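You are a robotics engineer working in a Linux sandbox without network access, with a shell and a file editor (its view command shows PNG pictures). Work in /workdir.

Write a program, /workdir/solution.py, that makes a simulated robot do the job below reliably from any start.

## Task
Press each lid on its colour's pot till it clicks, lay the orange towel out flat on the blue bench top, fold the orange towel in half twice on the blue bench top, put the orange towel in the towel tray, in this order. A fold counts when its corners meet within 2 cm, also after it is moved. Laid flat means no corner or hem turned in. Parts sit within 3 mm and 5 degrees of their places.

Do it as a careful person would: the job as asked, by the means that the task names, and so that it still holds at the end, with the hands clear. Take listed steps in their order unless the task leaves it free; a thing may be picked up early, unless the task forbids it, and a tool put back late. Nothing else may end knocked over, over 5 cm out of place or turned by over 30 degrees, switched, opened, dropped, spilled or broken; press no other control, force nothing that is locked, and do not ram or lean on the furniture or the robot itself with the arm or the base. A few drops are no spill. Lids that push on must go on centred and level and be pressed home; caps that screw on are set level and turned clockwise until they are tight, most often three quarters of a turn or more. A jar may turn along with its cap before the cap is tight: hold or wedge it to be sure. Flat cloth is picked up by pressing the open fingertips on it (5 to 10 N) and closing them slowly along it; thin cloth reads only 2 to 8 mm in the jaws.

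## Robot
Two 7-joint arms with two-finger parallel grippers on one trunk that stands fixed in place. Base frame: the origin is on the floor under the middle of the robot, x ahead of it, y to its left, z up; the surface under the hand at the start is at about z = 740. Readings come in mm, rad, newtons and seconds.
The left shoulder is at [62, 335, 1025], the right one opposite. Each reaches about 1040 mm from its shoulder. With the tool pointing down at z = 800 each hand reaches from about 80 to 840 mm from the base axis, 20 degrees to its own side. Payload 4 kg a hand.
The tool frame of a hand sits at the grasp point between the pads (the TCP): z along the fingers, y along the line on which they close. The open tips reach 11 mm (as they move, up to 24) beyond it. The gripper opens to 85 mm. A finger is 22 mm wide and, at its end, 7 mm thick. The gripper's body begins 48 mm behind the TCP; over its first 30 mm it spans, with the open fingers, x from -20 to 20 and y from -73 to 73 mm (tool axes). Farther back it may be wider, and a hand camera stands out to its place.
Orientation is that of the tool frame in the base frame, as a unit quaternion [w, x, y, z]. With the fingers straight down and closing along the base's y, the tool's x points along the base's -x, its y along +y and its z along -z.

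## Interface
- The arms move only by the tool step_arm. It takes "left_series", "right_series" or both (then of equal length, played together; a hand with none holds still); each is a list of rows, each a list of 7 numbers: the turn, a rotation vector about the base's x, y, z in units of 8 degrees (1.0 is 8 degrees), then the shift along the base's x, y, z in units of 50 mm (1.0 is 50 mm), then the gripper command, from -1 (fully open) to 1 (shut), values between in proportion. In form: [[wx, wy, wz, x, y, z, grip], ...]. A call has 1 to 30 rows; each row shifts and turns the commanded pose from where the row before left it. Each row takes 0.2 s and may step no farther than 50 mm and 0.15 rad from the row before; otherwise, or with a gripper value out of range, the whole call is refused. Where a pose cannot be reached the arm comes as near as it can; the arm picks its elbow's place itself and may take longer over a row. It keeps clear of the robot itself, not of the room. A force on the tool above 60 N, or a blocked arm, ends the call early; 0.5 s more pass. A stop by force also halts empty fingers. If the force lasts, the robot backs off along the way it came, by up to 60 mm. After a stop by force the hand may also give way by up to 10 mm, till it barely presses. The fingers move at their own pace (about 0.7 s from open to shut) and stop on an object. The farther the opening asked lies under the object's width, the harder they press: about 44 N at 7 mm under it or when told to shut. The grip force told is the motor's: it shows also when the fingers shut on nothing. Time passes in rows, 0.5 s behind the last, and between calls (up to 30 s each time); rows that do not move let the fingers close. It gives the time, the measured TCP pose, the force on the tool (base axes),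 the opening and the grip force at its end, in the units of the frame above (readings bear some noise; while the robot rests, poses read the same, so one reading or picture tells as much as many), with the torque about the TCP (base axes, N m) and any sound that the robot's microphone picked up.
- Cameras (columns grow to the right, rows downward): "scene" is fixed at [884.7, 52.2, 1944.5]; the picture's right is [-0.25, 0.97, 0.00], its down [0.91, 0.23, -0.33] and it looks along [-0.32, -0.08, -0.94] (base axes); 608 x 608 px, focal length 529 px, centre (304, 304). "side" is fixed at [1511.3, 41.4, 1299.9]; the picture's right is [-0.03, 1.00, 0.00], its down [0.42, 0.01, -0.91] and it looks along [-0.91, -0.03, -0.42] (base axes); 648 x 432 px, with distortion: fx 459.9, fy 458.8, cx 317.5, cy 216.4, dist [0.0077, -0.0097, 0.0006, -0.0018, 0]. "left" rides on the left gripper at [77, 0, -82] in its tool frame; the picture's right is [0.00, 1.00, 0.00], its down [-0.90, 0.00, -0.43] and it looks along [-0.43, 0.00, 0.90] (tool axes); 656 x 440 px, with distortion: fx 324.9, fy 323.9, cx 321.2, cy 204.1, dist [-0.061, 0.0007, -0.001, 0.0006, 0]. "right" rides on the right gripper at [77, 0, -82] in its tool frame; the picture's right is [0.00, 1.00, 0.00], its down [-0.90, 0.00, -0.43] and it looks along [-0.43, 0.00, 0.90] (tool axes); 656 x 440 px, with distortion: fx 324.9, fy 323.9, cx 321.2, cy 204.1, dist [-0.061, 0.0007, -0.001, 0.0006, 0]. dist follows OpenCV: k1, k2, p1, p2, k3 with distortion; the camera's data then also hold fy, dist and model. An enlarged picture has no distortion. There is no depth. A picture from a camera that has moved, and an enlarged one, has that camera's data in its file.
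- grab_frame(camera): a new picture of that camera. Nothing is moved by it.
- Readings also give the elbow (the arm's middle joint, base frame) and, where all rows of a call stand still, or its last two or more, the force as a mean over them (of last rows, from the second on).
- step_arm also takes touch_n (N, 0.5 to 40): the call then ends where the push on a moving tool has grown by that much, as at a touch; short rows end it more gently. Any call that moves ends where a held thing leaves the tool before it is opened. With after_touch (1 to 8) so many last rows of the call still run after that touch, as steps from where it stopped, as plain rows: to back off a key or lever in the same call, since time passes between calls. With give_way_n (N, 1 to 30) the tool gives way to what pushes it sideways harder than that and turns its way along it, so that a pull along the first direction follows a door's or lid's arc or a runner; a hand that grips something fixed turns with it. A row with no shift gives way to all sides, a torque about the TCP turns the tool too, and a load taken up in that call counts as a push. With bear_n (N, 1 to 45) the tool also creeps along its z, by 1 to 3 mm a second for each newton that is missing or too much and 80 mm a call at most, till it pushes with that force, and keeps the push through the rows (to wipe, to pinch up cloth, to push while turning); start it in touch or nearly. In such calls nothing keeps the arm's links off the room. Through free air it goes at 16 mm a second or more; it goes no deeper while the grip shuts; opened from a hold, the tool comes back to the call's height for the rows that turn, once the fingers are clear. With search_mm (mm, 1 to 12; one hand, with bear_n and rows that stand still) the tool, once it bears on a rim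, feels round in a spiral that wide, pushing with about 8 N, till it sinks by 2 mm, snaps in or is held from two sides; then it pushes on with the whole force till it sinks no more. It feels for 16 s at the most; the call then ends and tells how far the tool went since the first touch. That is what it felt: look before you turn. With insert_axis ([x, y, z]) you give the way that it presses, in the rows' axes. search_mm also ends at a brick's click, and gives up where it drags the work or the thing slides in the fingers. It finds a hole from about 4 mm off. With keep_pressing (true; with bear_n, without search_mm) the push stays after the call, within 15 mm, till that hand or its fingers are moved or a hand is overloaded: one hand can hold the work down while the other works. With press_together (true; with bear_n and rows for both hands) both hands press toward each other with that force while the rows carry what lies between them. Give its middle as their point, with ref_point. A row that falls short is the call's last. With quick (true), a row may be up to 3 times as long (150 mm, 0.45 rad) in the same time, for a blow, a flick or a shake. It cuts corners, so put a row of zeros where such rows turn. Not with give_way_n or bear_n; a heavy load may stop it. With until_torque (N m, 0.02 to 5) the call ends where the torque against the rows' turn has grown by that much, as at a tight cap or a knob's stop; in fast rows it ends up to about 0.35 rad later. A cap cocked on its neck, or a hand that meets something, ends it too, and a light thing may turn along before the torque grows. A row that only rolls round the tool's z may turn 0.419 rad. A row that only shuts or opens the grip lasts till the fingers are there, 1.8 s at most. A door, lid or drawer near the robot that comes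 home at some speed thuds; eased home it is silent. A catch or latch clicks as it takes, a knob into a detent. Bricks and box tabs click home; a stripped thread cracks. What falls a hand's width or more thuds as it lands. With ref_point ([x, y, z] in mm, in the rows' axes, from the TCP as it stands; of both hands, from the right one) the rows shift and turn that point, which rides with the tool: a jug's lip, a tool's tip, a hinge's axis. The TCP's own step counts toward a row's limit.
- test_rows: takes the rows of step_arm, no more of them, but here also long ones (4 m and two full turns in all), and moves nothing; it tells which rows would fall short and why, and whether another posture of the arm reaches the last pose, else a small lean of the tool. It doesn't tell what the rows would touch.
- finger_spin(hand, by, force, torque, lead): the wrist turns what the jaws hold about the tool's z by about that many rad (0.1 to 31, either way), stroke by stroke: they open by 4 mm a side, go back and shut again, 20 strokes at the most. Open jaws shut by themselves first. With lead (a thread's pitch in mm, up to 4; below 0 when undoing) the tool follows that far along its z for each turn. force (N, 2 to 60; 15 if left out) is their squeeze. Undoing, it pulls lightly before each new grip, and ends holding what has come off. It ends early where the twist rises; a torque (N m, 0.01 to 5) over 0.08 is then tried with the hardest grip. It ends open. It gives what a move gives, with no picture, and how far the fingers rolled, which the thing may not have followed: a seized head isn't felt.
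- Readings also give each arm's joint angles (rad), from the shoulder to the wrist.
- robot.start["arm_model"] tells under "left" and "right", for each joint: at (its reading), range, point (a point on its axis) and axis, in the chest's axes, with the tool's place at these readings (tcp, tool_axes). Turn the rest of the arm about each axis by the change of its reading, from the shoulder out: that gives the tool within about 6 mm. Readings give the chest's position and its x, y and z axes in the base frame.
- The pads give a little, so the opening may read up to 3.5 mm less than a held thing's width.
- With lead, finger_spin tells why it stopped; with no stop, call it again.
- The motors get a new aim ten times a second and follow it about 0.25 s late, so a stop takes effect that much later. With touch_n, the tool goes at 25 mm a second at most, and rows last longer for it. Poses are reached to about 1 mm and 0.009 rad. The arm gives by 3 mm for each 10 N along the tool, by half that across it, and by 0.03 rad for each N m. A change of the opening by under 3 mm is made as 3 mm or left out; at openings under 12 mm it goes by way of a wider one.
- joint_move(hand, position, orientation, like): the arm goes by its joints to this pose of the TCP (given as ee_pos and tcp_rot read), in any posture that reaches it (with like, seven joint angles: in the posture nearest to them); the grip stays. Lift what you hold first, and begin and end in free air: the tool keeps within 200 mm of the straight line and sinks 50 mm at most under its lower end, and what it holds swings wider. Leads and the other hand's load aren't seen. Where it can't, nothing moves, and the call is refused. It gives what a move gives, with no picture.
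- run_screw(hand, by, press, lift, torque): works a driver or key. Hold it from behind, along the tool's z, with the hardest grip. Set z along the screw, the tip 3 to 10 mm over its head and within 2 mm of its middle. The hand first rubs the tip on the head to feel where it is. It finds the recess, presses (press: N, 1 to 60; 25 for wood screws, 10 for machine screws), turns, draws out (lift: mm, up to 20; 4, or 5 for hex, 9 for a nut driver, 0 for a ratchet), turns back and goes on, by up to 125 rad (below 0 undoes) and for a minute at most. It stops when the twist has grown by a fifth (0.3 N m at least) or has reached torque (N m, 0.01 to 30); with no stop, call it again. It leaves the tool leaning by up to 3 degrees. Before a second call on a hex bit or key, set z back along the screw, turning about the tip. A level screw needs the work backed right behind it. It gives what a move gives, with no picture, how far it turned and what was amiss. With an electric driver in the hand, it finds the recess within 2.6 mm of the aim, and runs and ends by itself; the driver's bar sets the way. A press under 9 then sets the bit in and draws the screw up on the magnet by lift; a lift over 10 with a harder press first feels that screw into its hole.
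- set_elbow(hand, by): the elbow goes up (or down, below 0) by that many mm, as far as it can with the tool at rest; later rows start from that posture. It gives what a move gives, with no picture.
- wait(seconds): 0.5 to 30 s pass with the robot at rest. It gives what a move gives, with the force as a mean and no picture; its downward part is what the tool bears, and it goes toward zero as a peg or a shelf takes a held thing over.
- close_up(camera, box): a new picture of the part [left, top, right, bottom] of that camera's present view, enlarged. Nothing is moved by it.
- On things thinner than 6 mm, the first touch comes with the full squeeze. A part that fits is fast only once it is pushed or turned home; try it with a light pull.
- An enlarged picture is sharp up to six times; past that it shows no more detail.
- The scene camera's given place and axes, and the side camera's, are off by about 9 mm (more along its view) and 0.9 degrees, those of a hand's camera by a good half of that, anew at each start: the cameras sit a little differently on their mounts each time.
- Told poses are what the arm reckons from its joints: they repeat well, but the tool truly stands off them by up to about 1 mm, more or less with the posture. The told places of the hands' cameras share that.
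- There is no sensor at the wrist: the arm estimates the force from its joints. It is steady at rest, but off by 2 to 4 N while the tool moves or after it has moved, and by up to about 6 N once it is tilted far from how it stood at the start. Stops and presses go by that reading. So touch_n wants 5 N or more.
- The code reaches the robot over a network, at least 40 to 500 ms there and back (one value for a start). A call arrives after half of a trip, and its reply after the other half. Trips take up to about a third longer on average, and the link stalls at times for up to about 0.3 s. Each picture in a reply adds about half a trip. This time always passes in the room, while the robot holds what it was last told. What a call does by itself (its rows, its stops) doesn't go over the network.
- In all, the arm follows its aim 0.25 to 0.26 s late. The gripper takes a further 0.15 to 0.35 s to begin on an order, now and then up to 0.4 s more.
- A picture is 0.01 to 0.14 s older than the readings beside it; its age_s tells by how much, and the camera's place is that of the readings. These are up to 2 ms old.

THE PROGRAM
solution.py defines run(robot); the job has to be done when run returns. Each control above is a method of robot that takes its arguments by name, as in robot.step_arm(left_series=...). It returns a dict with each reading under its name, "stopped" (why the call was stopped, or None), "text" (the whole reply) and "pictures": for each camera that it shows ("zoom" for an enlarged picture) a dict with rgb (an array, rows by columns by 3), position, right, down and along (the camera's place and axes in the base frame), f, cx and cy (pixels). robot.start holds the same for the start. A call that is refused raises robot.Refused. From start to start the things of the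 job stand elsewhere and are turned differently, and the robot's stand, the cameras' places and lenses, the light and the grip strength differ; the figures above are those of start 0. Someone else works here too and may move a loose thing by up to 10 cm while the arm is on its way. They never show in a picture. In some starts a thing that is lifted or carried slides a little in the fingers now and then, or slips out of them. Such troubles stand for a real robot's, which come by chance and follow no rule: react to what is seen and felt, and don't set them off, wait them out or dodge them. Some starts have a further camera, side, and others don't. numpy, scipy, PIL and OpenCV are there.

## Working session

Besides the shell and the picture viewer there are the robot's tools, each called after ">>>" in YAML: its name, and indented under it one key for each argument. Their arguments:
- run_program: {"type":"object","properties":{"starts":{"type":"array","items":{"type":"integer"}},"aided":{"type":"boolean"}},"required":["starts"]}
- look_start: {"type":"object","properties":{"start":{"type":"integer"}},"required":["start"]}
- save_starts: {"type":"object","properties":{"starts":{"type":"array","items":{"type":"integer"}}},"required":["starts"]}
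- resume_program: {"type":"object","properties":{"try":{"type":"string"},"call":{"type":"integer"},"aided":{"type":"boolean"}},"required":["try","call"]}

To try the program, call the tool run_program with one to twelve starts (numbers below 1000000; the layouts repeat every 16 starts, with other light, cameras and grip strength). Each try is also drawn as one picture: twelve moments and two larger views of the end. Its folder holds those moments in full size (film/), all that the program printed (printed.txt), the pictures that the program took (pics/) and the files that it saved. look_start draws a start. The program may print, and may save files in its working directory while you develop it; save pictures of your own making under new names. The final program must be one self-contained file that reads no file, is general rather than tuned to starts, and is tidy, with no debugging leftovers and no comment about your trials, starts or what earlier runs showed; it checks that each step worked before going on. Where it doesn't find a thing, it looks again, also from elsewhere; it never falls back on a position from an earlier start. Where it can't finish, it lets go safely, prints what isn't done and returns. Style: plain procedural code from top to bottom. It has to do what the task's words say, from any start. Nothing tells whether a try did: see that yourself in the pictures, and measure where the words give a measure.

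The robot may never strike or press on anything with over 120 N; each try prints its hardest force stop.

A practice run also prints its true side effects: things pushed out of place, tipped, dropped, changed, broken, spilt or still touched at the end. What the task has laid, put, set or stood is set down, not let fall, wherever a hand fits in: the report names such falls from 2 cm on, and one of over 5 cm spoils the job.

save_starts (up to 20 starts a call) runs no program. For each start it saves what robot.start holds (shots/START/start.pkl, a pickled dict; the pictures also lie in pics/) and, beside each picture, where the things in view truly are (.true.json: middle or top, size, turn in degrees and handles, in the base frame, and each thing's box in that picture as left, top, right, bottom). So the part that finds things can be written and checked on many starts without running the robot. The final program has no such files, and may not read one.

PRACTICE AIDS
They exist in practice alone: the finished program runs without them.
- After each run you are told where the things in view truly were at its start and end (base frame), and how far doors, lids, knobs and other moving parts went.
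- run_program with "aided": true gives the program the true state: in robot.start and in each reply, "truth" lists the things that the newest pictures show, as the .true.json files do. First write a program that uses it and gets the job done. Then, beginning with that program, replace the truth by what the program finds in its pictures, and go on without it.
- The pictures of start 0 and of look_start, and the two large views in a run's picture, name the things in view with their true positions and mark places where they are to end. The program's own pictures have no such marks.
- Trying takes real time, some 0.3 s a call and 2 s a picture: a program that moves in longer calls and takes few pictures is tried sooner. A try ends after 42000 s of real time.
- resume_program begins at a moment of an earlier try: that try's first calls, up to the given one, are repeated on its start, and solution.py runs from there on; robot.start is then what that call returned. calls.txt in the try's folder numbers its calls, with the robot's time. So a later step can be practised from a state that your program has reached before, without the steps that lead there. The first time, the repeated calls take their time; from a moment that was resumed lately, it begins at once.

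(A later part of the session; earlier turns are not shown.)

```bash
cd /workdir && cat src/50_handling.py src/60_spread.py
```

```text
# ---------------------------------------------------------------- handling the towel

PINCH_OPENING = 40.0
PINCH_DEPTH = 25.0   # the jaws' middle goes that far in from a corner's tip


class Lost(Exception):
    """The towel is not in the fingers that should hold it."""


def thickness(hand):
    return float(reading(hand, "gripper_width"))


def has_cloth(hand):
    return aim[hand][6] == 0 and thickness(hand) >= 0.8


def tips_pose(place, height, yaw, opening, lean):
    """The pose that has its fingertips over a place, their lowest edge that high above the bench."""
    at = pose(place, BENCH + height + 11 * np.sin(np.radians(length(lean))), yaw, opening, lean)
    return shifted(at, -tool_axes(at)[:, 2] * tip_reach(opening))


def pinch_yaw(hand, place, inward):
    """A yaw that closes the fingers along `inward` and leaves the wrist room to turn."""
    middle = bearing(hand, place) + 180
    turn = wrap(angle_of(inward) - 90 * SIDE[hand] - middle)
    return middle + (turn if abs(turn) <= 135 else wrap(turn + 180))


def level_pose(hand, place, height, yaw, opening):
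    """A pose with both fingertips equally high, at that yaw or as near it as the reach allows."""
    outward = bearing(hand, place)
    askew = wrap(yaw - outward, 180)
    for swivel in (0, 15, 30, 45, 60, 75, 90):
        eased = np.sign(askew) * min(swivel, abs(askew))
        for lean in sorted(range(-24, 25 + swivel // 3, 2), key=abs):
            at = tips_pose(place, height, yaw - eased, opening, lean * heading(outward + askew - eased))
            if within_reach(hand, at) and within_reach(hand, shifted(at, [0, 0, 40])):
                return at
    raise Lost


def pinch(grips, pile=6.0):
    """Presses the open fingertips on cloth at most `pile` high, closes them slowly and tells if they hold it.

    `grips` gives each hand's place, and the direction in which the cloth leads away from its fingers.
    """
    low = {hand: level_pose(hand, place, -2, pinch_yaw(hand, place, inward), PINCH_OPENING)
           for hand, (place, inward) in grips.items()}
    if not all(travel(hand, shifted(at, [0, 0, pile + 30]), height=at[2] + 90) for hand, at in low.items()):
        return False
    move({hand: shifted(at, [0, 0, pile + 6]) for hand, at in low.items()}, step=15)
    move(low, step=5, touch_n=6)
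    openings = [*np.arange(PINCH_OPENING - 4, 11, -4), 0]
    # Rows that also shift a little do not wait for the fingers, which then close evenly.
    closing = [{hand: shifted(aim[hand], [0.05 * row], opening) for hand in grips}
               for row, opening in enumerate(openings, 1)]
    move({"rows": 2}, *closing, {"rows": 2}, bear_n=9)
    for hand, (place, inward) in grips.items():
        state["twist"][hand] = angle_of(inward) - aim[hand][5]
        note('pinched', hand, np.round(place), 'w', thickness(hand), 'g', reading(hand, 'grasp_force'), 'lean', round(length(aim[hand][3:5])))  #dev
    if all(thickness(hand) > 1.7 for hand in grips):
        return True
    let_go(grips)
    return False


def room_at(place):
    """How far a place on the bench is from the pot rack, the tray and the near edge."""
    gaps = [place[0] - state["near"] + 12]
    for centre, along, half_sizes in (state["rack"], state["tray"]):
        beyond = np.abs([(place - centre) @ along, (place - centre) @ left_of(along)]) - half_sizes
        gaps.append(length(np.maximum(beyond, 0)) + min(beyond.max(), 0))
    return min(gaps)


def fingers_fit(place, closing):
    reach = PINCH_OPENING / 2 + 18
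    return all(room_at(point) > 3 for point in patch(place, closing, (-reach, 0, reach), left_of(closing), (-13, 13)))


def corner_grip(corner):
    """Where and along which direction the fingers have room to pinch up a corner, or None."""
    for depth in PINCH_DEPTH + np.array([0, 12, 25]):
        for turn in (0, 30, -30, 60, -60):
            place, closing = corner["tip"] + depth * corner["inward"], heading(angle_of(corner["inward"]) + turn)
            if fingers_fit(place, closing):
                return place, closing
    return None


def take_corner(hand, corner):
    """Looks closely at a point of the towel's outline and pinches it up; tells whether that worked."""
    for _ in range(4):
        turn = wrap(pinch_yaw(hand, corner["tip"], corner["inward"]) - bearing(hand, corner["tip"]) - 180)
        plan = plan_of(look(hand, corner["tip"] + 10 * corner["inward"], BENCH, 250, np.clip(turn, -90, 90)))
        close = [seen for seen in corners_of(plan) if length(seen["tip"] - corner["tip"]) < 45]
        note('examine', hand, np.round(corner['tip']), [(np.round(c['tip']), c['flaws']) for c in close])  #dev
        if close and close[0]["flaw"] < 1:
            corner = close[0]
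        elif close:
            corner = dict(corner, tip=nearest([seen["tip"] for seen in close], corner["tip"], 45))
        grip = corner_grip(corner)
        if grip is None or not share(plan, "cloth", grip[0]):
            return False
        if pinch({hand: grip}, 12.0 if corner["flaw"] < 1 else 30.0):
            return True
    return False


def let_go(hands, opening=55.0):
    set_opening(hands, opening)
    move({hand: leant_out(hand, shifted(aim[hand], [0, 0, np.clip(870 - aim[hand][2], 0, 70)])) for hand in hands},
         step=20)


def holding(hand, place, height, inward):
    """The pose that holds the pinched cloth over a place, leading away from the fingers along `inward`."""
    outward = bearing(hand, place)
    yaw = outward + 180 + np.clip(wrap(angle_of(inward) - state["twist"][hand] - outward - 180), -140, 140)
    if height < 30:
        return level_pose(hand, place, height, yaw, 0)
    for lean in sorted(range(-30, 72, 2), key=abs):
        at = tips_pose(place, height, yaw, 0, lean * heading(outward))
        if within_reach(hand, at):
            break
    return at


def both_holding(middle, height, span, line=90.0, splay=0.0):
    """Both hands either side of a place, `line` pointing from the right one to the left one.

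    The cloth leads from each hand toward the other, turned to the left of that line by `splay`.
    """
    return {hand: holding(hand, middle + SIDE[hand] * heading(line) * span / 2, height,
                          -SIDE[hand] * heading(line - SIDE[hand] * splay)) for hand in HANDS}


def carry(*legs, step=40.0):
    """Moves hands that hold the towel, and makes sure that they still do."""
    arrived = move(*legs, step=step)
    if not arrived or not all(has_cloth(hand) for hand in HANDS if any(hand in leg for leg in legs)):
        raise Lost


def fingertips(hand):
    return aim[hand][:3] + tool_axes(aim[hand])[:, 2] * tip_reach(aim[hand][6])


def laying_path(free_end, direction, hanging):
    """Places and heights for a hold that lets cloth touch down trailing and lays it out along a direction."""
    stations = [(-70, hanging + 30), (0, hanging - 20), (hanging / 2 + 15, hanging / 2 - 10),
                (hanging - 40, 28), (hanging - 3, 12), (hanging, 4)]
    return [(free_end + way * direction, height) for way, height in stations]


def hoist(to, height, span, line, splay):
    """Lifts the towel with both hands to over a place, turning their line the short way; gives that line."""
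    middle = (fingertips("left") + fingertips("right")) / 2 - [0, 0, BENCH - 25]
    start = angle_of(fingertips("left") - fingertips("right"))
    turn = wrap(line - start, 180)
    carry({hand: leant_out(hand, shifted(aim[hand], [0, 0, 25])) for hand in HANDS}, step=10)
    carry(*[both_holding(middle[:2] + part * (to - middle[:2]), middle[2] + part * (height - middle[2]), span,
                         start + part * turn, splay) for part in (0.25, 0.5, 0.75, 1)], step=30)
    return start + turn


def tauten(middle, height, most):
    """Draws the hands apart till the cloth between them pulls; gives a span that keeps it nearly taut."""
    taut = not move(both_holding(middle, height, most), step=2.5, touch_n=8)
    span = length(fingertips("left") - fingertips("right")) - 9 * taut
    note('taut', taut, round(span), reading('left', 'ft_force'), reading('right', 'ft_force'))  #dev
    carry(both_holding(middle, height, span))
    return span


def zone_place(depth, aside=0.0):
    """A place on the free strip of bench between the pots and the tray, that far in from the near edge."""
    return np.array([state["near"] + depth, state["middle"] + aside])


def park_if_near(hand):
    if length(aim[hand][:3] - rest_pose(hand)[:3]) > 30:
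        park(hand)


def put_down():
    """Lowers whatever the hands still hold onto the free strip of bench and lets go of it."""
    holders = [hand for hand in HANDS if has_cloth(hand)]
    if len(holders) == 2:
        move(both_holding(zone_place(330), 330, 200))
    for hand in HANDS:
        if hand not in holders[:1]:
            let_go([hand])
            park(hand)
    for hand in holders[:1]:
        inward = (0, -SIDE[hand])
        move({hand: holding(hand, zone_place(400), 420, inward)},
             {hand: holding(hand, zone_place(110), 40, inward), "step": 30})
        let_go([hand])


def overview(distance=520.0):
    """A plan of the whole towel, wherever it lies."""
    for depth, aside in ((230, 0), (230, 200), (230, -200), (430, 0), (230, 400), (230, -400)):
        place = zone_place(depth, aside)
        for _ in range(3):
            eye = "left" if place[1] > -120 else "right"
            park_if_near(OTHER[eye])
            target = place + [0, SIDE[eye] * distance / 10]
            plan = plan_of(look(eye, target, BENCH, distance, -SIDE[eye] * 90 - bearing(eye, target)))
            if len(plan["outline"]) == 0:
                break
            seen = (plan["outline"].min(0) + plan["outline"].max(0)) / 2
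            if abs(seen[1] - place[1]) < 35 and abs(seen[0] - place[0]) < 120:
                break
            place = seen
        if len(plan["outline"]):
            return plan
    raise Trouble("the towel was not found")


# ---------------------------------------------------------------- laying it out flat

HEM_SPAN = TOWEL_WIDTH - 64   # between two holds on the corners of a hem
HEM_DROP = TOWEL_LENGTH - 30  # how far the towel hangs down from them


def take_hold(plan):
    """Pinches the towel at its best corner, or at whatever sticks out; gives the hand."""
    for corner in [corner for corner in corners_of(plan) if corner_grip(corner)][:4]:
        hand = "left" if corner["inward"][1] < 0 else "right"
        park_if_near(OTHER[hand])
        if take_corner(hand, corner):
            return hand
    raise Lost


def take_lowest_corner(hand):
    """Hangs the towel from a hand, trails its lowest corner out on the bench, and pinches it with the other."""
    other, side = OTHER[hand], SIDE[hand]
    rise = leant_out(hand, shifted(aim[hand], [0, 0, max(0.0, 930 - aim[hand][2])]))
    park_if_near(other)
    carry({hand: rise}, {hand: holding(hand, zone_place(210, -side * 140), 530, (0, -side))}, {"rows": 3})
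    carry({hand: holding(hand, zone_place(210, side * 120), 270, (0, -side))},
          {hand: holding(hand, zone_place(210, side * 225), 150, (0, -side))}, step=30)
    expected = zone_place(210, -side * 60)
    plan = plan_of(look(other, expected, BENCH, 400, side * 90 - bearing(other, expected)))
    trailing = [corner for corner in corners_of(plan)
                if length(corner["tip"] - fingertips(hand)[:2]) > 215 and side * corner["inward"][1] > -0.2]
    note('trailing', [(np.round(c['tip']), c['flaws']) for c in trailing])  #dev
    trailing.sort(key=lambda corner: 40 * np.clip(corner["flaw"], 1, 2) + side * corner["tip"][1])
    return any(take_corner(other, corner) for corner in trailing[:2])


def lay_as_triangle(keeper):
    """Lays the towel down from two opposite ends and lets go of one; the corners between them point away."""
    free, side = OTHER[keeper], SIDE[keeper]
    span = np.clip(length(fingertips("left") - fingertips("right")) - 10, 215, 320)
    carry(both_holding(zone_place(240), 280, span), both_holding(zone_place(260), 390, span))
    span = tauten(zone_place(260), 390, 390)
    carry(both_holding(zone_place(420), 340, span), {"rows": 2}, step=25)
    side_view()  #dev
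    aside = next((side * way for way in range(-20, 90, 10)
                  if room_at(zone_place(95, side * (way - span / 2))) > 60), side * 90)
    carry(both_holding(zone_place(330), 215, span), both_holding(zone_place(135, aside), 72, span),
          both_holding(zone_place(95, aside), 68, span), step=26)
    carry({free: holding(free, zone_place(95, aside - side * (span / 2 - 15)), 30, (0, side))}, step=20)
    let_go([free])


def take_other_end_of_hem(keeper):
    """Looks for the corner whose hem runs to the hand that holds the triangle, and pinches it with the other."""
    free, held = OTHER[keeper], fingertips(keeper)[:2]
    expected = held + [215, -SIDE[keeper] * 110]
    corners = corners_of(plan_of(look(free, expected, BENCH, 400)))
    note('peaks', keeper, np.round(held), [(np.round(c['tip']), round(float(c['flaw']), 1), round(c['hem'] @ unit(held - c['tip']), 2), round(length(held - c['tip']))) for c in corners])  #dev
    for corner in corners:
        to_keeper = held - corner["tip"]
        if corner["flaw"] < 1.3 and corner["hem"] @ unit(to_keeper) > 0.9 and 215 < length(to_keeper) < TOWEL_WIDTH:
            return take_corner(free, corner)
    return False


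def take_hem_by_triangle(plan):
    """Gets hold of both ends of a hem of the crumpled towel, or else leaves it lying more open."""
    keeper = take_hold(plan)
    if not any(take_lowest_corner(keeper) for _ in range(2)):
        raise Lost
    lay_as_triangle(keeper)
    if take_other_end_of_hem(keeper):
        return True
    park(OTHER[keeper])
    place = fingertips(keeper)[:2]
    while room_at(place) < 60:
        place = place + 10 * unit(zone_place(150) - place)
    inward = (0, -SIDE[keeper])
    carry({keeper: holding(keeper, place, 68, inward)}, {keeper: holding(keeper, place, 30, inward)}, step=20)
    let_go([keeper])
    return False


def take_bare_hem(clean, other):
    first = "left" if other["tip"][1] > clean["tip"][1] else "right"
    park_if_near(OTHER[first])
    if not take_corner(first, other):
        raise Lost
    carry({first: shifted(aim[first], [*(20 * other["inward"] + 10 * other["hem"]), 14])}, step=12)
    if not take_corner(OTHER[first], clean):
        raise Lost


def lay_from_hem():
    """Lays the towel down toward the robot, till the held hem is past the bench's edge and can fall open there."""
    span = np.clip(length(fingertips("left") - fingertips("right")), 205, HEM_SPAN - 10)
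    hoist(zone_place(230), HEM_DROP + 45, span, 90, 0)
    span = tauten(zone_place(230), HEM_DROP + 45, HEM_SPAN)
    path = laying_path(zone_place(HEM_DROP - 24), heading(180), HEM_DROP)
    carry(both_holding(*path[0], span), {"rows": 3}, step=25)
    side_view()  #dev
    carry(*[both_holding(place, height + 4, span) for place, height in path[1:-1]], step=24)
    let_go(HANDS)


def draw_in(outline):
    """Presses the shut fingertips on the towel's far end and slides it till all of it is on the bench."""
    starts = {}
    for hand in HANDS:
        corner = outline[np.argmax(outline @ [1, SIDE[hand]])]
        starts[hand] = corner - [34, SIDE[hand] * 34]
    goals = {hand: zone_place(TOWEL_LENGTH, SIDE[hand] * (starts["left"] - starts["right"])[1] / 2) for hand in HANDS}

    def pressing(part, height):
        return {hand: level_pose(hand, starts[hand] + part * (goals[hand] - starts[hand]), height, 180, 0)
                for hand in HANDS}

    if all(travel(hand, shifted(at, [0, 0, 40])) for hand, at in pressing(0, 0).items()):
        move(pressing(0, 12), step=15)
        move(pressing(0, -2), step=5, touch_n=6)
        move({"rows": 2}, *[pressing(part, 0) for part in np.linspace(0.1, 1, 10)], step=12, bear_n=7)
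    move({hand: leant_out(hand, shifted(aim[hand], [0, 0, 50])) for hand in HANDS}, step=15)


def hangs_over_edge(outline):
    """Whether the towel lies open across the bench's near edge."""
    at_edge = outline[outline[:, 0] < state["near"] + 12]
    far_end = outline[outline[:, 0] > outline[:, 0].max() - 70]
    return len(at_edge) > 0 and np.ptp(at_edge[:, 1]) > 200 and np.ptp(far_end[:, 1]) > 260


def spread_towel():
    """Gives the corners of the towel once it lies flat."""
    lost = False
    for _ in range(state.get("rounds", 12)):
        plan = overview()
        corners = flat_corners(plan)
        if corners is not None:
            return corners
        hems = [] if lost else [hem for hem in bare_hems(plan) if all(corner_grip(end) for end in hem)]
        lost = False
        note('ACTION', 'draw' if hangs_over_edge(plan['outline']) else 'triangle' if not hems else ('hem', [(np.round(c['tip']), round(float(c['flaw']), 1)) for c in hems[0]]))  #dev
        try:
            if hangs_over_edge(plan["outline"]):
                draw_in(plan["outline"])
            elif hems:
                take_bare_hem(*hems[0])
                lay_from_hem()
            elif take_hem_by_triangle(plan):
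                lay_from_hem()
        except Lost:
            note('LOST')  #dev
            lost = True
            put_down()
    raise Trouble("the towel was not laid out flat")
```

```bash
cd /workdir && cat dev/common.py dev/exp3.py src/90_run.py
```

```text
def side_view():
    state["robot"].grab_frame(camera="side")
def truth(name):
    for t in state['reply'].get('truth',[]):
        if t['name']==name: return t
def own(): return np.array(truth('orange towel')['own_corners'])
def dev_zone():
    import os,json,glob
    n=int(os.getcwd().split('start')[-1]); state['n']=n; T={}
    for f in sorted(glob.glob(f'/workdir/shots/{n%16}/pics/*.true.json')):
        d=json.load(open(f)); T.update({t['name']:t for t in (d if isinstance(d,list) else d['things'])})
    b=T['blue bench top']['top']; t=T['tray']; a=np.radians(t['yaw'])
    edge=t['top'][1]-120*abs(np.sin(a))-150*abs(np.cos(a))
    state['near']=b[0]-350; state['middle']=(edge+b[1]-270)/2; state['T']=T; state['rack']=(np.array([state['near']+190,b[1]-300]),heading(0),np.array([152,30])); state['tray']=(np.array(t['top'][:2]),heading(t['yaw']),np.array([150,120])); state['twist']={}
def dev_start(robot,resume=False):
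    import pickle
    robot = Trace(robot); globals()['note'] = robot.note
    if resume:
        state.update(robot=robot,reply=robot.start,told='')
        for h in HANDS:
            aim[h]=pose((0,0),0,bearing(h,reading(h,'ee_pos'))+180,0 if thickness(h)<12 else thickness(h)); adopt_measured_pose(h)
    else: take_over(robot)
    dev_zone(); M=pickle.load(open('/workdir/dev/mounts.pkl','rb'))
    if state['n'] in M: mount.update(M[state['n']])
    else: survey()
def report(tag):
    state['reply']=state['robot'].grab_frame(camera='side')|{k:v for k,v in state['reply'].items() if k not in('truth','pictures')}
    o=own(); t=truth('orange towel'); d=lambda i,j:round(length(o[i,:2]-o[j,:2]))
    note('REPORT',tag,'hems',d(0,1),d(3,2),'sides',d(0,3),d(1,2),'diag',d(0,2),d(1,3),'top',t['top_z'],'open',t['lies_open'],np.round(o).astype(int).tolist())
def fold_pair(centre,along,crease,depth,direction,final_centre):
    across=left_of(along)
    grips={h:(centre+SIDE[h]*along*(crease/2-18),across) for h in HANDS}
    if not any(pinch(grips,10) for _ in range(3)): raise Lost
    hanging=depth-PINCH_OPENING/2
    path=laying_path(final_centre-direction*depth/2,direction,hanging); span=crease-36-3
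    line=hoist(centre,hanging+45,span,angle_of(direction)+90,90)
    carry(both_holding(*path[0],span,line,90),{'rows':3},step=20)
    side_view()
    carry(*[both_holding(p,h,span,line,90) for p,h in path[1:]],step=20)
    report('laid')
    let_go(HANDS)
def fold_single(hand,centre,across,depth,direction,final_centre):
    park_if_near(OTHER[hand])
    if not any(pinch({hand:(centre,across)},12) for _ in range(3)): raise Lost
    hanging=depth-PINCH_OPENING/2
    path=laying_path(final_centre-direction*depth/2,direction,hanging)
    carry({hand:holding(hand,centre,hanging+40,across)},{'rows':2},step=20)
    carry({hand:holding(hand,path[0][0],hanging+35,across)},{'rows':3},step=25)
    side_view()
    carry(*[{hand:holding(hand,p,h,across)} for p,h in path],step=22)
    let_go([hand])
def box(plan):
    (cx,cy),(a,b),ang=cv2.minAreaRect(plan['outline'].astype(np.float32))
    if a<b: a,b,ang=b,a,ang+90
    note('box',round(cx),round(cy),round(a),round(b),round(ang))
    return np.array([cx,cy]),heading(ang),heading(ang+90)
def folds(c,variant):
    centre=c.mean(0); e=[c[1]-c[0]+c[2]-c[3],c[2]-c[1]+c[3]-c[0]]; e.sort(key=length); short,long_=unit(e[0]),unit(e[1])
    short*=np.sign(short[1]); long_*=np.sign(long_[0])
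    if variant==0:
        fold_pair(centre,short,294,213,heading(0),zone_place(190))
        report('fold1'); centre,lo,sh=box(overview()); sh*=np.sign(sh[0])
        fold_pair(centre,-sh,213,147,heading(90),zone_place(190))
    else:
        fold_pair(centre,-long_,426,147,heading(90),zone_place(245))
        report('fold1'); centre,lo,sh=box(overview()); lo*=np.sign(lo[0])
        fold_single('left',centre,lo,213,heading(0),zone_place(190))
    report('fold2'); box(overview())
def run(robot):
    dev_start(robot); state['rounds']=5
    try: c=spread_towel()
    except Trouble: return
    report('flat')
    try: folds(c,{0:0,1:1,2:0,3:1,4:0,5:1,6:0,8:1,10:0,12:1,13:0,15:1}[state['n']])
    except Lost: note('LOST fold')


def run(robot):
    robot = Trace(robot); globals()['note'] = robot.note  #dev
    take_over(robot)
    survey()
    cap_pots()
```

```bash
cd /workdir && cat src/20_seeing.py src/40_towelsight.py
```

```text
# ---------------------------------------------------------------- seeing

def view_pose(hand, target, distance, turn=0.0):
    """The pose whose camera looks at a point from that distance, as steeply as the arm's reach lets it."""
    outward = bearing(hand, target)
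    for extra in range(0, 60, 3):
        lean = 23 * heading(outward + turn) + extra * heading(outward)
        at = pose((0, 0), 0, outward + 180 + turn, OPEN, lean)
        at[:3] = target - tool_axes(at) @ (CAMERA_PLACE + distance * SIGHT_LINE)
        if within_reach(hand, at):
            break
    return at


def snap(hand):
    """A picture from the hand's camera, with the camera's place and axes put right."""
    move({hand: aim[hand]})
    picture = state["robot"].grab_frame(camera=hand)["pictures"][hand]
    tool = measured_axes(hand)
    told_axes = np.column_stack([picture["right"], picture["down"], picture["along"]])
    smooth = cv2.GaussianBlur(picture["rgb"], (0, 0), 0.8).astype(np.float32) / 255
    return {
        "hand": hand, "tool": tool, "rgb": smooth, "hsv": cv2.cvtColor(smooth, cv2.COLOR_RGB2HSV),
        "place": np.array(picture["position"]) + tool @ mount[hand][:3],
        "axes": Rotation.from_rotvec(tool @ mount[hand][3:]).as_matrix() @ told_axes,
        "lens": np.array([[picture["f"], 0, picture["cx"]],
                          [0, picture.get("fy", picture["f"]), picture["cy"]], [0, 0, 1]], float),
        "distortion": np.array(picture.get("dist", np.zeros(5)), float)}


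def look(hand, place, z, distance, turn=0.0):
    travel(hand, view_pose(hand, np.array([place[0], place[1], z]), distance, turn))
    return snap(hand)


def on_level(view, pixels, z):
    """Where the rays through these pixels meet the level z."""
    flat = cv2.undistortPoints(np.reshape(pixels, (-1, 1, 2)).astype(float), view["lens"], view["distortion"])
    rays = np.column_stack([flat[:, 0], np.ones(len(flat))]) @ view["axes"].T
    return view["place"][:2] + rays[:, :2] * (z - view["place"][2]) / np.minimum(rays[:, 2:], -0.05)


def to_pixels(view, points):
    local = (np.reshape(points, (-1, 3)) - view["place"]) @ view["axes"]
    flat = local[:, :2] / np.maximum(local[:, 2:], 1.0)
    square = np.minimum((flat ** 2).sum(1, keepdims=True), 3.0)
    k1, k2, p1, p2, k3 = view["distortion"]
    bent = flat * (1 + square * (k1 + square * (k2 + square * k3)) + 2 * flat @ [[p2], [p1]]) + square * [p2, p1]
    return bent * np.diag(view["lens"])[:2] + view["lens"][:2, 2]


def sample(view, image, points):
    """The values of an image of this view at some points of the room."""
    columns, rows = np.round(to_pixels(view, points)).astype(int).T
    return image[rows.clip(0, image.shape[0] - 1), columns.clip(0, image.shape[1] - 1)]


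def outlines(mask, least_area):
    found = cv2.findContours(mask.astype(np.uint8), cv2.RETR_EXTERNAL, cv2.CHAIN_APPROX_NONE)[0]
    return [outline[:, 0] for outline in found if cv2.contourArea(outline) > least_area]


def tinted(hsv, hue, spread, least_saturation):
    return (np.abs(wrap(hsv[..., 0] - hue)) < spread) & (hsv[..., 1] > least_saturation) & (hsv[..., 2] > 0.1)


def fit_circle(points):
    """Centre, radius and scatter of the circle through some points."""
    middle = points.mean(0)
    offsets = points - middle
    terms = np.column_stack([2 * offsets, np.ones(len(points))])
    centre = middle + np.linalg.lstsq(terms, (offsets ** 2).sum(1), rcond=None)[0][:2]
    radii = np.linalg.norm(points - centre, axis=1)
    return centre, radii.mean(), radii.std()


# ---------------------------------------------------------------- seeing the towel

TOWEL_LENGTH, TOWEL_WIDTH = 426.0, 294.0
PLAN_ORIGIN, PLAN_SHAPE = np.array([150, -650]), (900, 1350)


def disc_kernel(radius):
    return cv2.getStructuringElement(cv2.MORPH_ELLIPSE, (2 * radius + 1, 2 * radius + 1))


def plan_of(view, z=BENCH + 2):
    """The view redrawn from straight above at 1 mm a cell, rows along x and columns along y."""
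    rows, columns = (size // 5 for size in PLAN_SHAPE)
    cells = np.stack(np.mgrid[:rows, :columns], -1) * 5 + 2 + PLAN_ORIGIN
    pixels = to_pixels(view, np.dstack([cells, np.full((rows, columns), z)])).reshape(rows, columns, 2)
    pixels = cv2.resize(pixels.astype(np.float32), PLAN_SHAPE[::-1])
    rgb = cv2.remap(view["rgb"], pixels, None, cv2.INTER_LINEAR)
    hsv = cv2.cvtColor(rgb, cv2.COLOR_RGB2HSV)
    orange = tinted(hsv, 19, 10, 0.45)
    if orange.any():
        hue, saturation = np.median(hsv[orange][:, :2], axis=0)
        orange = tinted(hsv, hue, 7, max(0.45, 0.68 * saturation))
    orange = cv2.morphologyEx(orange.astype(np.uint8), cv2.MORPH_OPEN, disc_kernel(2))
    cloth = cv2.morphologyEx(orange, cv2.MORPH_CLOSE, disc_kernel(9))
    cloth = cv2.morphologyEx(cloth, cv2.MORPH_OPEN, disc_kernel(3))
    outline = max(outlines(cloth, 2500), key=cv2.contourArea, default=np.zeros((0, 2)))
    return {"rgb": rgb, "orange": orange > 0, "cloth": cloth > 0, "outline": outline[:, ::-1] + PLAN_ORIGIN * 1.0,
            "bench": tinted(hsv, 210, 45, 0.04) & (hsv[..., 2] > 0.25)}


def share(plan, layer, places):
    """The part of some places at which a layer of the plan is set."""
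    rows, columns = np.round(np.reshape(places, (-1, 2)) - PLAN_ORIGIN).astype(int).T
    return plan[layer][rows.clip(0, PLAN_SHAPE[0] - 1), columns.clip(0, PLAN_SHAPE[1] - 1)].mean()


def patch(origin, first, first_steps, second, second_steps):
    return [origin + a * first + b * second for a in first_steps for b in second_steps]


def evenly_spaced(outline):
    closed = np.vstack([outline, outline[:1]])
    closed[1:-1] = (closed[:-2] + closed[1:-1] + closed[2:]) / 3
    run = np.append(0, np.cumsum(np.linalg.norm(np.diff(closed, axis=0), axis=1)))
    return np.column_stack([np.interp(np.arange(0, run[-1]), run, closed[:, axis]) for axis in (0, 1)])


def fit_line(points):
    """A point on the line, its direction from the first point to the last, and the scatter about it."""
    middle = points.mean(0)
    along, across = np.linalg.svd(points - middle, full_matrices=False)[2]
    return middle, along * np.sign(along @ (points[-1] - points[0])), np.std(points @ across)


def stripe_mismatch(plan, start, hem, side):
    """Near 0 where the cloth is plain along that hem and then shows one stripe running with it."""
    profile = np.array([share(plan, "orange", patch(start, hem, range(7, 45, 2), side, [way])) for way in range(60)])
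    stripe = 18 + np.argmin(profile[18:56])
    return profile[stripe] + 1 - profile[5:stripe - 10].mean()


def corners_of(plan):
    """The points that stick out of the towel's outline, those most like a corner of its own first.

    Each has its tip, the directions of its hem and side, and a flaw: under 1 for a corner that is square,
    has straight edges, lies clear on the bench and shows the first stripe along its hem.
    """
    if len(plan["outline"]) == 0:
        return []
    points = evenly_spaced(plan["outline"])
    before, after = np.roll(points, 28, 0), np.roll(points, -28, 0)
    bulge = np.linalg.norm(points - (before + after) / 2, axis=1)
    corners = []
    for index in np.argsort(-bulge):
        if bulge[index] < 9:
            break
        nearby = np.take(bulge, range(index - 20, index + 21), mode="wrap")
        if bulge[index] < nearby.max() or not share(plan, "cloth", (before[index] + after[index]) / 2):
            continue
        (start, first, wobble), (end, second, waver) = (
            fit_line(np.take(points, index + way * np.arange(7, 52), 0, mode="wrap")) for way in (1, -1))
        skew = abs(np.degrees(np.arccos(np.clip(first @ second, -1, 1))) - 90)
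        tip = points[index]
        if skew < 40:
            tip = start + first * np.linalg.solve(np.column_stack([first, -second]), end - start)[0]
        mismatch, hem, side = min(((stripe_mismatch(plan, tip, hem, side), hem, side)
                                   for hem, side in ((first, second), (second, first))), key=lambda fit: fit[0])
        around = patch(tip, hem, range(0, 41, 8), side, [-8]) + patch(tip, side, range(0, 41, 8), hem, [-8])
        flaws = [skew / 20, max(wobble, waver) / 2.2, length(tip - points[index]) / 9, mismatch / 0.5,
                 (1 - share(plan, "bench", around)) / 0.4]
        corners.append({"tip": tip if length(tip - points[index]) < 9 else points[index], "hem": hem, "side": side,
                        "inward": unit(hem + side), "flaw": max(flaws)})
        corners[-1]['flaws'] = np.round(flaws, 2)  #dev
    return sorted(corners, key=lambda corner: corner["flaw"])


def hem_end(plan, corner):
    """Follows a hem from its corner along the outline; gives its other end, or None if too little of it is bare."""
    points = evenly_spaced(plan["outline"])
    start = np.argmin(np.linalg.norm(points - corner["tip"], axis=1))
    track = max((np.take(points, start + way * np.arange(350), 0, mode="wrap") for way in (1, -1)),
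                key=lambda track: (track[40] - track[0]) @ corner["hem"])
    for end in range(60, 330):
        back = unit(track[end - 55] - track[end])
        if unit(track[end] - track[end + 12]) @ back < np.cos(np.radians(40)):
            break
    sense = np.sign(left_of(corner["hem"]) @ corner["side"])
    stretches = [(track[way], unit(track[way + 50] - track[way])) for way in range(20, end - 80, 20)]
    striped = [stripe_mismatch(plan, place, hem, sense * left_of(hem)) < 0.5 for place, hem in stretches]
    tip, side = track[end + 4], -sense * left_of(back)
    if not 215 < length(tip - corner["tip"]) < TOWEL_WIDTH + 14 or np.mean(striped) < 0.8:
        return None
    return {"tip": tip, "hem": back, "side": side, "inward": unit(back + side), "flaw": 2.0}


def bare_hems(plan):
    """The hems that lie open to the hands, the best first, each as its clean corner and its other end."""
    corners = corners_of(plan)
    hems = []
    for corner in corners:
        end = hem_end(plan, corner) if corner["flaw"] < 1.2 else None
        if end:
            match = [other for other in corners if length(other["tip"] - end["tip"]) < 16 and other["flaw"] < 1]
            hems.append((corner, match[0] if match and match[0]["hem"] @ end["hem"] > 0.8 else end))
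    return sorted(hems, key=lambda hem: 20 * (hem[0]["flaw"] + hem[1]["flaw"]) - length(hem[0]["tip"] - hem[1]["tip"]))


def flat_corners(plan):
    """The four corners in turn if the towel lies flat and open, else None."""
    corners = [corner["tip"] for corner in corners_of(plan) if corner["flaw"] < 1.2]
    note('flat?', [(np.round(c['tip']), c['flaws']) for c in corners_of(plan)])  #dev
    if len(corners) != 4:
        return None
    middle = np.mean(corners, 0)
    corners = np.array(sorted(corners, key=lambda tip: angle_of(tip - middle)))
    sides = np.sort(np.linalg.norm(corners - np.roll(corners, 1, 0), axis=1))
    area = cv2.contourArea(plan["outline"].astype(np.float32)) / (TOWEL_LENGTH * TOWEL_WIDTH)
    note('sides', np.round(sides), 'area', round(area, 3))  #dev
    full_size = np.all(np.abs(sides - np.repeat([TOWEL_WIDTH, TOWEL_LENGTH], 2)) < 14)
    return corners if full_size and area > 0.95 else None
```

```bash
cd /workdir && cat src/30_lids.py; cat dev/tracer.py dev/brief.py dev/show.py dev/pinches.py dev/viz.py build.py
```

```text
# ---------------------------------------------------------------- pots and lids

PAINTS = {"red": (1, 10, 0.42), "yellow": (50, 12, 0.55), "green": (110, 30, 0.35), "purple": (270, 28, 0.35)}
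POT_TOP, PAINT_RADIUS = BENCH + 46, 17.9
LID_MIDDLE, LID_RADIUS = BENCH + 6, 24.5
POT_SIDE_SPOTS = [(480, -420), (720, -420), (420, -620), (650, -620), (450, -220), (720, -220)]


def discs(view, colour, z, radius, tolerance):
    """Centres of the round patches of a colour that would have about that radius at the level z."""
    mask = tinted(view["hsv"], *PAINTS[colour]).astype(np.uint8)
    centres = []
    for outline in outlines(cv2.morphologyEx(mask, cv2.MORPH_OPEN, np.ones((3, 3))), 120):
        centre, size, scatter = fit_circle(on_level(view, outline, z))
        if abs(size / radius - 1) < tolerance and scatter < 0.055 * radius:
            centres.append(centre)
    return centres


def colour_at(view, colour, place, z):
    """Whether a lid's colour shows all round a place, as it does when the lid lies there."""
    ring = [np.append(place + 17 * heading(angle), z) for angle in range(0, 360, 30)]
    return sample(view, tinted(view["hsv"], *PAINTS[colour][:2], 0.2), ring).mean() > 0.8


def nearest(places, to, within):
    close = [place for place in places if length(place - to) < within]
    return min(close, key=lambda place: length(place - to)) if close else None


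def note_lids(view):
    """Remembers the lids that lie on the bench in this view; gives those seen."""
    seen = {}
    for colour in PAINTS:
        for centre in discs(view, colour, LID_MIDDLE, LID_RADIUS + 0.7, 0.09):
            if all(length(centre - pot) > 45 for pot in state["pots"].values()):
                seen[colour] = centre
    state["lids"].update(seen)
    return seen


def find_pots():
    pots = state["pots"]
    for turn in (0, 70, -70):
        for spot in POT_SIDE_SPOTS:
            view = look("right", spot, POT_TOP, 420, turn)
            for colour in PAINTS:
                for centre in discs(view, colour, POT_TOP, PAINT_RADIUS, 0.13):
                    pots.setdefault(colour, centre)
            if len(pots) == len(PAINTS):
                return
    raise Trouble("not all pots were found")


def calibrate(hand, viewpoints):
    """Finds how a hand's camera sits on its mount by looking at the open pots from several sides.

    The right hand also measures where the pots stand; the left one takes their places as given.
    """
    colours = list(PAINTS)
    pots = np.array([state["pots"][colour] for colour in colours])
    sightings = []
    for count, (offset, distance, turn) in enumerate(viewpoints, 1):
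        view = look(hand, pots.mean(0) + offset, POT_TOP, distance, turn)
        for index, colour in enumerate(colours):
            centre = nearest(discs(view, colour, POT_TOP, PAINT_RADIUS, 0.15), pots[index], 35)
            if centre is not None:
                sightings.append((index, view, np.append(centre, POT_TOP) - view["place"]))
        if count >= 5 and len(sightings) >= 16:
            break
    if len(sightings) < 6:
        raise Trouble(f"the {hand} camera does not see the pots")

    def misfit(guess):
        misses = [guess[:3] / 20, guess[3:6] * 40, guess[6:] * (0.001 if hand == "right" else 10)]
        for index, view, ray in sightings:
            place = view["place"] + view["tool"] @ guess[:3]
            ray = Rotation.from_rotvec(view["tool"] @ guess[3:6]).apply(ray)
            hit = place + ray * (POT_TOP - place[2]) / ray[2]
            misses.append(hit[:2] - pots[index] - guess[6:].reshape(-1, 2)[index])
        return np.concatenate(misses)

    best = least_squares(misfit, np.zeros(6 + pots.size), x_scale="jac", loss="soft_l1").x
    note('calib', hand, len(sightings), np.round(best[:3], 1), np.round(np.degrees(best[3:6]), 2), 'rms', misfit(best)[14:].std().round(2), np.round(pots + best[6:].reshape(-1, 2), 1).tolist())  #dev
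    mount[hand] = best[:6]
    state["pots"] = dict(zip(colours, pots + best[6:].reshape(-1, 2)))


def survey():
    state.update(pots={}, lids={})
    find_pots()
    calibrate("right", [((0, -70), 190, -90), ((0, 40), 260, -80), ((0, 0), 380, 0), ((0, -40), 230, 90),
                        ((0, 70), 190, 80), ((70, 0), 220, 40), ((-70, 0), 220, -40)])
    for spot in POT_SIDE_SPOTS[:2]:
        note_lids(look("right", spot, BENCH, 430))
    park("right")
    move({"right": shifted(aim["right"], [-100, -60, 0])})
    calibrate("left", [((0, 0), 330, 0), ((0, 20), 230, -50), ((0, 0), 280, 60), ((-40, 30), 200, 10),
                       ((60, 30), 260, -20), ((0, 60), 300, 30), ((-60, 0), 320, -60)])
    park("left")


def find_lid(colour):
    """Looks round until the lid is seen on the bench: where it lay last, then all over this side."""
    spots = [state["lids"].pop(colour)] if colour in state["lids"] else []
    for turn in (0, 70, -70):
        for spot in spots + POT_SIDE_SPOTS:
            if colour in note_lids(look("right", spot, BENCH, 430, turn)):
                return
    raise Trouble(f"the {colour} lid was not found")


def lid_grip(colour):
    """The pose that takes a lid by its rim with the most room for the fingers.

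    A far lid is reached by leaning about the closing line, which keeps it level between the pads.
    """
    lid = state["lids"][colour]
    pots = np.array(list(state["pots"].values()))
    middle, along = pots.mean(0), np.linalg.svd(pots - pots.mean(0))[2][0]
    rack = [(middle + along * way, 32, 42) for way in np.arange(-140, 141, 20)]
    others = [(place, LID_RADIUS, 42) for name, place in state["lids"].items() if name != colour]
    obstacles = rack + others + [(pot, LID_RADIUS + 8, 68) for pot in pots]
    choices = []
    for turn in range(-90, 91, 10):
        yaw = bearing("right", lid) + 180 + turn
        closing, across = heading(yaw + 90), heading(yaw + 180)
        room = min(length(np.maximum(np.abs([(place - lid) @ closing, (place - lid) @ across]) - [span, 11], 0))
                   - radius for place, radius, span in obstacles)
        for lean in range(0, 46, 3):
            at = pose(lid, BENCH + 2.5 + 11 * np.sin(np.radians(lean)), yaw, 64, lean * across)
            at[:3] -= tool_axes(at)[:, 2] * tip_reach(2 * LID_RADIUS)
            if within_reach("right", at) and within_reach("right", shifted(at, [0, 0, 90])):
                choices.append((min(room, 15) - 0.3 * lean - 0.02 * abs(turn), at))
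                break
    if not choices:
        raise Trouble(f"the {colour} lid is out of reach")
    return max(choices, key=lambda choice: choice[0])[1]


def holds_lid():
    return abs(reading("right", "gripper_width") - 2 * LID_RADIUS + 1) < 4


def pick_lid(colour):
    """Takes a lid off the bench; gives the pose it was taken in, or None."""
    if colour not in state["lids"]:
        find_lid(colour)
    for _ in range(4):
        expected = state["lids"][colour]
        travel("right", shifted(lid_grip(colour), [0, 0, 90], OPEN))
        if colour not in note_lids(snap("right")):
            if not any(colour in note_lids(look("right", expected, BENCH, 240, turn)) for turn in (60, -60)):
                find_lid(colour)
        if length(state["lids"][colour] - expected) > 15:
            continue
        grip = lid_grip(colour)
        note('lid', colour, np.round(state['lids'][colour], 1), np.round(grip, 1))  #dev
        travel("right", shifted(grip, [0, 0, 24]), height=grip[2] + 70)
        if colour_at(snap("right"), colour, state["lids"][colour], BENCH + 12):
            break
    else:
        return None
    move({"right": grip}, step=5, touch_n=7)
    if reading("right", "ee_pos")[2] < grip[2] + 4:
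        set_opening(["right"], 0)
        if holds_lid():
            return grip
        set_opening(["right"], grip[6])
    move({"right": shifted(aim["right"], [0, 0, 90])})
    return None


def heard_click():
    return any("heard" in line and ("snap" in line or "click" in line) for line in state["told"].splitlines())


def press_down(most, stroke):
    """Pushes down in short strokes till there is a click or that many newtons; tells whether it clicked."""
    for _ in range(8):
        if heard_click() or reading("right", "ft_force")[2] > most:
            break
        if not move({"right": shifted(aim["right"], [0, 0, -stroke])}, step=stroke / 2):
            break
    return heard_click()


def set_lid_on(colour, grip):
    """Carries the held lid to its pot and seats it; gives None if it was lost, else whether it clicked."""
    lid, pot = state["lids"].pop(colour), state["pots"][colour]
    turn = wrap(bearing("right", pot) - bearing("right", lid))
    spin = Rotation.from_euler("z", turn, degrees=True).as_matrix()[:2, :2]
    seat = pose(pot + spin @ (grip[:2] - lid), grip[2] + POT_TOP - BENCH, grip[5] + turn, 0, spin @ grip[3:5])
    lifted = shifted(aim["right"], [0, 0, POT_TOP - BENCH + 12])
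    aside = shifted(seat, [*(45 * heading(seat[5])), 14])
    clicked = None
    if move({"right": lifted}, {"right": aside}, step=30) and holds_lid():
        seen = nearest(discs(snap("right"), colour, POT_TOP, PAINT_RADIUS, 0.1), pot, 120)
        note('pot', colour, np.round(pot, 1), seen)  #dev
        if seen is not None and length(seen - pot) > 3:
            seat = shifted(seat, seen - pot)
            state["pots"][colour] = seen
        if move({"right": shifted(seat, [0, 0, 12])}, {"right": shifted(seat, [0, 0, 3])}, step=15) and holds_lid():
            move({"right": shifted(seat, [0, 0, -12])}, step=2, touch_n=6)
            clicked = press_down(9, 2.5)
    set_opening(["right"], grip[6])
    move({"right": shifted(aim["right"], [0, 0, 45])})
    return clicked


def press_lid_home(colour):
    """Presses the middle of a seated lid with the shut fingertips; tells whether it clicked."""
    pot = state["pots"][colour]
    on_top = pose(pot, POT_TOP + 5 + tip_reach(0), bearing("right", pot) + 180, 0)
    if not travel("right", shifted(on_top, [0, 0, 30]), height=on_top[2] + 30):
        return False
    set_opening(["right"], 0)
    move({"right": shifted(on_top, [0, 0, 8])}, step=15)
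    move({"right": shifted(on_top, [0, 0, -3])}, step=3, touch_n=6)
    clicked = press_down(44, 3.5)
    move({"right": shifted(on_top, [0, 0, 60])})
    return clicked


def cap_pot(colour):
    for _ in range(5):
        grip = pick_lid(colour)
        clicked = None if grip is None else set_lid_on(colour, grip)
        if clicked is not None and (clicked or press_lid_home(colour)):
            return
    raise Trouble(f"the {colour} lid did not click onto its pot")


def cap_pots():
    for colour in PAINTS:
        cap_pot(colour)
    park("right")
"""Development wrapper: writes each call, its reply and the truth to trace.txt; keeps pictures with their state."""
import numpy as np, time, pickle, sys, builtins, cv2
class Trace:
    def __init__(s,robot):
        s.r=robot; s.start=robot.start; s.Refused=robot.Refused; s.f=open('trace.txt','w',buffering=1); s.n=0; s.t0=time.time(); s.state=robot.start
    def note(s,*a): s.f.write('## '+' '.join(map(str,a))+'\n')
    def __getattr__(s,name):
        def call(**kw):
            try: r=getattr(s.r,name)(**kw)
            except s.Refused as e:
                s.f.write(f'REFUSED {name} {e}\n'); raise
            s.n+=1
            opts={k:(len(v) if k.endswith('series') else v) for k,v in kw.items() if k not in('like','orientation')}
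            fr=sys._getframe(1); who=[]
            while fr and fr.f_code.co_name!='run' and len(who)<4: who.append(fr.f_code.co_name); fr=fr.f_back
            line=f"{s.n} {name[:4]} {'<'.join(w for w in who if w not in('move','<genexpr>'))} {' '.join(f'{k[:5]}={v}' for k,v in opts.items())}"
            if 'time' in r:
                s.state=r
                line+=f" t={r['time']} real={time.time()-s.t0:.0f}"
                for h in('left','right'):
                    if h+'_series' in kw or kw.get('hand')==h: line+=f"\n     {h[0]} {r[h+'_ee_pos']} F={r[h+'_ft_force']} w={r[h+'_gripper_width']} g={r[h+'_grasp_force']} q={np.round(r[h+'_joint angles'],1).tolist()}"
                ex=[l for l in r['text'].split('\n') if not l.startswith(('time','left_','right_','chest')) and 'joints allow' not in l and not l.startswith('stops so far')]
                if ex: line+='\n     !! '+' | '.join(ex)
                for t in r.get('truth',[]):
                    if t['name']=='orange towel':
                        x=f"\n     towel {np.round(t['own_corners']).astype(int).tolist()} open={t['lies_open']} top={t['top_z']}"
                        if x!=getattr(s,'__dict__').get('lt'): line+=x; s.lt=x
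                    elif 'lid' in t['name']:
                        x=(t['centre'],t['tilt'])
                        if x!=s.__dict__.get(t['name']): line+=f"\n     {t['name']} {x}"; s.__dict__[t['name']]=x
            elif name=='test_rows': line+=' '+r['text']
            for c,p in r['pictures'].items():
                q={k:v for k,v in p.items() if k!='rgb'}; q['jpg']=cv2.imencode('.png',p['rgb'])[1]
                pickle.dump(dict(mount=dict(sys._getframe(1).f_globals.get('mount',{})),cam=q,camera=kw.get('camera'),who=who,truth=r.get('truth'),state={k:v for k,v in s.state.items() if k not in('pictures','text')}),open(f'shot_{s.n:03d}.pkl','wb'))
            s.f.write(line+'\n')
            return r
        return call
def load(f):
    d=pickle.load(open(f,'rb')); d['cam']['rgb']=cv2.imdecode(d['cam'].pop('jpg'),1); return d
"""brief.py RUN [width] [from] [to]: notes and odd events of a trace"""
import sys,glob,re
W=int(sys.argv[2]) if len(sys.argv)>2 else 130
a=int(sys.argv[3]) if len(sys.argv)>3 else 0; b=int(sys.argv[4]) if len(sys.argv)>4 else 10**6
for run in sorted(glob.glob('/workdir/runs/'+sys.argv[1])):
    print('==',run[14:]); n=0; head=''
    for l in open(run+'/trace.txt'):
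        l=l.rstrip()
        if re.match(r'\d+ ',l): n=int(l.split()[0]); head=l.split()[2]
        if not a<=n<=b: continue
        if l.startswith('##') and not l.startswith(('## calib','## flat?','## examine','## trailing')) or l.startswith('REF'): print(n,re.sub(r'array|np.float64|\s+(?=\s)|\.(?=[,\] ])','',l[3:])[:W])
        elif '!!' in l and 'stops so far' not in l and 'changed by as much' not in l and 'pushes with' not in l: print(n,head[:34],l.strip()[3:W])
"""show.py RUN a-b,c cols size: plans (or raw pictures for fixed cameras) of shots"""
import sys; sys.path.insert(0,'/workdir/dev')
from viz import *
cols=int(sys.argv[2]); size=int(sys.argv[3]); ims=[]
for item in sys.argv[1].split(' '):
    run,sel=item.split(':'); raw=sel.endswith('r'); sel=sel.rstrip('r')
    for f in sorted(glob.glob(f'/workdir/runs/{run}/shot_*.pkl')):
        n=int(f[-7:-4])
        if any(int(p.split('-')[0])<=n<=int(p.split('-')[-1]) for p in sel.split(',')):
            v=shot(f)
            if v['hand'] in s.HANDS and not raw: ims.append(draw(v,size))
            else:
                im=(v['rgb'][...,::-1]*255).astype(np.uint8)
                if v['hand']=='side' and im.shape[1]==648: im=im[:,108:540]
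                k=size/max(im.shape[:2]); im=cv2.resize(im,None,fx=k,fy=k,interpolation=cv2.INTER_AREA)
                im=cv2.copyMakeBorder(im,0,size-im.shape[0],0,size-im.shape[1],0); cv2.putText(im,v['name'],(4,16),0,.5,(0,255,255),2); ims.append(im)
grid(ims,cols); print(len(ims))
"""pinches.py RUNGLOB: one line per pinch: touch height, closing height, forces, result"""
import sys,glob,re,ast
for run in sorted(glob.glob('/workdir/runs/'+sys.argv[1])):
    L=open(run+'/trace.txt').read().split('\n'); flaw=''; hist=[]
    for i,l in enumerate(L):
        if l.startswith('## examine'):
            m=re.search(r'array\(\[([^\]]*)\]\)\)',l); flaw=round(max(map(float,m.group(1).split(','))),1) if m else '-'
        if re.match(r'\d+ step pinch',l) and ('touch' in l or 'bear' in l):
            m=re.match(r'\s+(\w) (\[.*?\]) F=(\[.*?\]) w=(\S+) g=(\S+)',L[i+1]); t=float(re.search(r' t=(\S+)',l).group(1))
            hist.append((l.split()[0],m.group(1),ast.literal_eval(m.group(2)),ast.literal_eval(m.group(3)),m.group(4),m.group(5),t,l.split()[2].split('<')[-2:]))
        if l.startswith('## pinched') and hist:
            a,b=hist[0],hist[-1]; hist=[]
            print(run[-2:].strip('t'),b[0],b[1],'flaw',flaw,'z',a[2][2],b[2][2],'Fz',a[3][2],b[3][2],'dt %.1f'%(b[6]-a[6]),'w',b[4],'g',b[5],l.split()[-1])
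import sys,glob,json,os; sys.path.insert(0,'/workdir'); sys.path.insert(0,'/workdir/dev')
import numpy as np, cv2, importlib, pickle
import solution as s
from tracer import load
from scipy.spatial.transform import Rotation
def mkview(p,rgb,tool=np.eye(3),m=np.zeros(6)):
    sm=cv2.GaussianBlur(rgb,(0,0),.8).astype(np.float32)/255
    return dict(rgb=sm,hsv=cv2.cvtColor(sm,cv2.COLOR_RGB2HSV),tool=tool,place=np.array(p['position'])+tool@m[:3],axes=Rotation.from_rotvec(tool@m[3:]).as_matrix()@np.column_stack([p['right'],p['down'],p['along']]),
      lens=np.array([[p['f'],0,p['cx']],[0,p.get('fy',p['f']),p['cy']],[0,0,1]],float),distortion=np.array(p.get('dist',np.zeros(5)),float))
def shot(f):
    d=load(f); h=d['camera']; m=np.zeros(6); tool=np.eye(3)
    if h in s.HANDS:
        tool=Rotation.from_quat(np.roll(d['state'][h+'_tcp_rot'],-1)).as_matrix(); m=d.get('mount',{}).get(h,m)
    v=mkview(d['cam'],d['cam']['rgb'],tool,m); v['hand']=h; v['truth']={t['name']:t for t in d.get('truth') or []}; v['who']=d['who']; v['name']=f.split('/')[-2][4:].replace('start','s')+':'+f[-7:-4]
    return v
def draw(v,size=600,plan=None,centre=None,span=None):
    plan=plan or s.plan_of(v); im=np.ascontiguousarray((plan['rgb'][...,::-1]*255).astype(np.uint8))
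    P=lambda p:(int(round(p[1]-s.PLAN_ORIGIN[1])),int(round(p[0]-s.PLAN_ORIGIN[0])))
    for p in plan['outline']: im[P(p)[::-1]]=(255,0,0)
    for c in s.corners_of(plan):
        col=(0,255,0) if c['flaw']<1 else (0,0,255)
        cv2.line(im,P(c['tip']),P(c['tip']+45*c['hem']),col,2); cv2.line(im,P(c['tip']),P(c['tip']+45*c['side']),col,1)
        cv2.putText(im,f"{c['flaw']:.1f}/{np.argmax(c['flaws'])}",P(c['tip']-c['inward']*22+[0,-22]),0,.5,(0,0,0),2)
    t=v.get('truth',{}).get('orange towel')
    if t:
        for i,c in enumerate(t['own_corners']): cv2.circle(im,P(c),4,(255,0,255),-1 if c[2]<752 else 1)
    if centre is None:
        a=v['axes'][:,2]; centre=(v['place']+a*(742-v['place'][2])/a[2])[:2]
    span=span or min(700,(v['place'][2]-740)*1.6)
    k=size/span; c=P(centre); im=cv2.warpAffine(im,np.array([[k,0,size/2-k*c[0]],[0,k,size/2-k*c[1]]]),(size,size))
    cv2.putText(im,v.get('name',''),(4,16),0,.5,(0,255,255),2)
    return im
def grid(ims,cols,out='/workdir/v/a.png'):
    ims=list(ims)
    while len(ims)%cols: ims.append(ims[0]*0)
    cv2.imwrite(out,np.vstack([np.hstack(ims[i:i+cols]) for i in range(0,len(ims),cols)]))
"""build.py [final] [runfile]: joins src/*.py into solution.py"""
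import sys,glob,re
final='final' in sys.argv
alt=[a for a in sys.argv[1:] if a.endswith('.py')]
files=sorted(glob.glob('/workdir/src/[0-9]*.py'))
text=''.join(open(f).read() for f in files)+''.join('\n\n'+open(f).read() for f in alt)
if final: text=''.join(l for l in text.splitlines(True) if not l.rstrip().endswith('#dev'))
else: text=text.replace('import cv2\n',"import sys; sys.path.insert(0,'/workdir/dev')\nfrom tracer import Trace\nnote=lambda *a:None\nimport cv2\n",1)
open('/workdir/solution.py','w').write(text)
compile(text,'solution.py','exec'); print(len(text.splitlines()),'lines')
```

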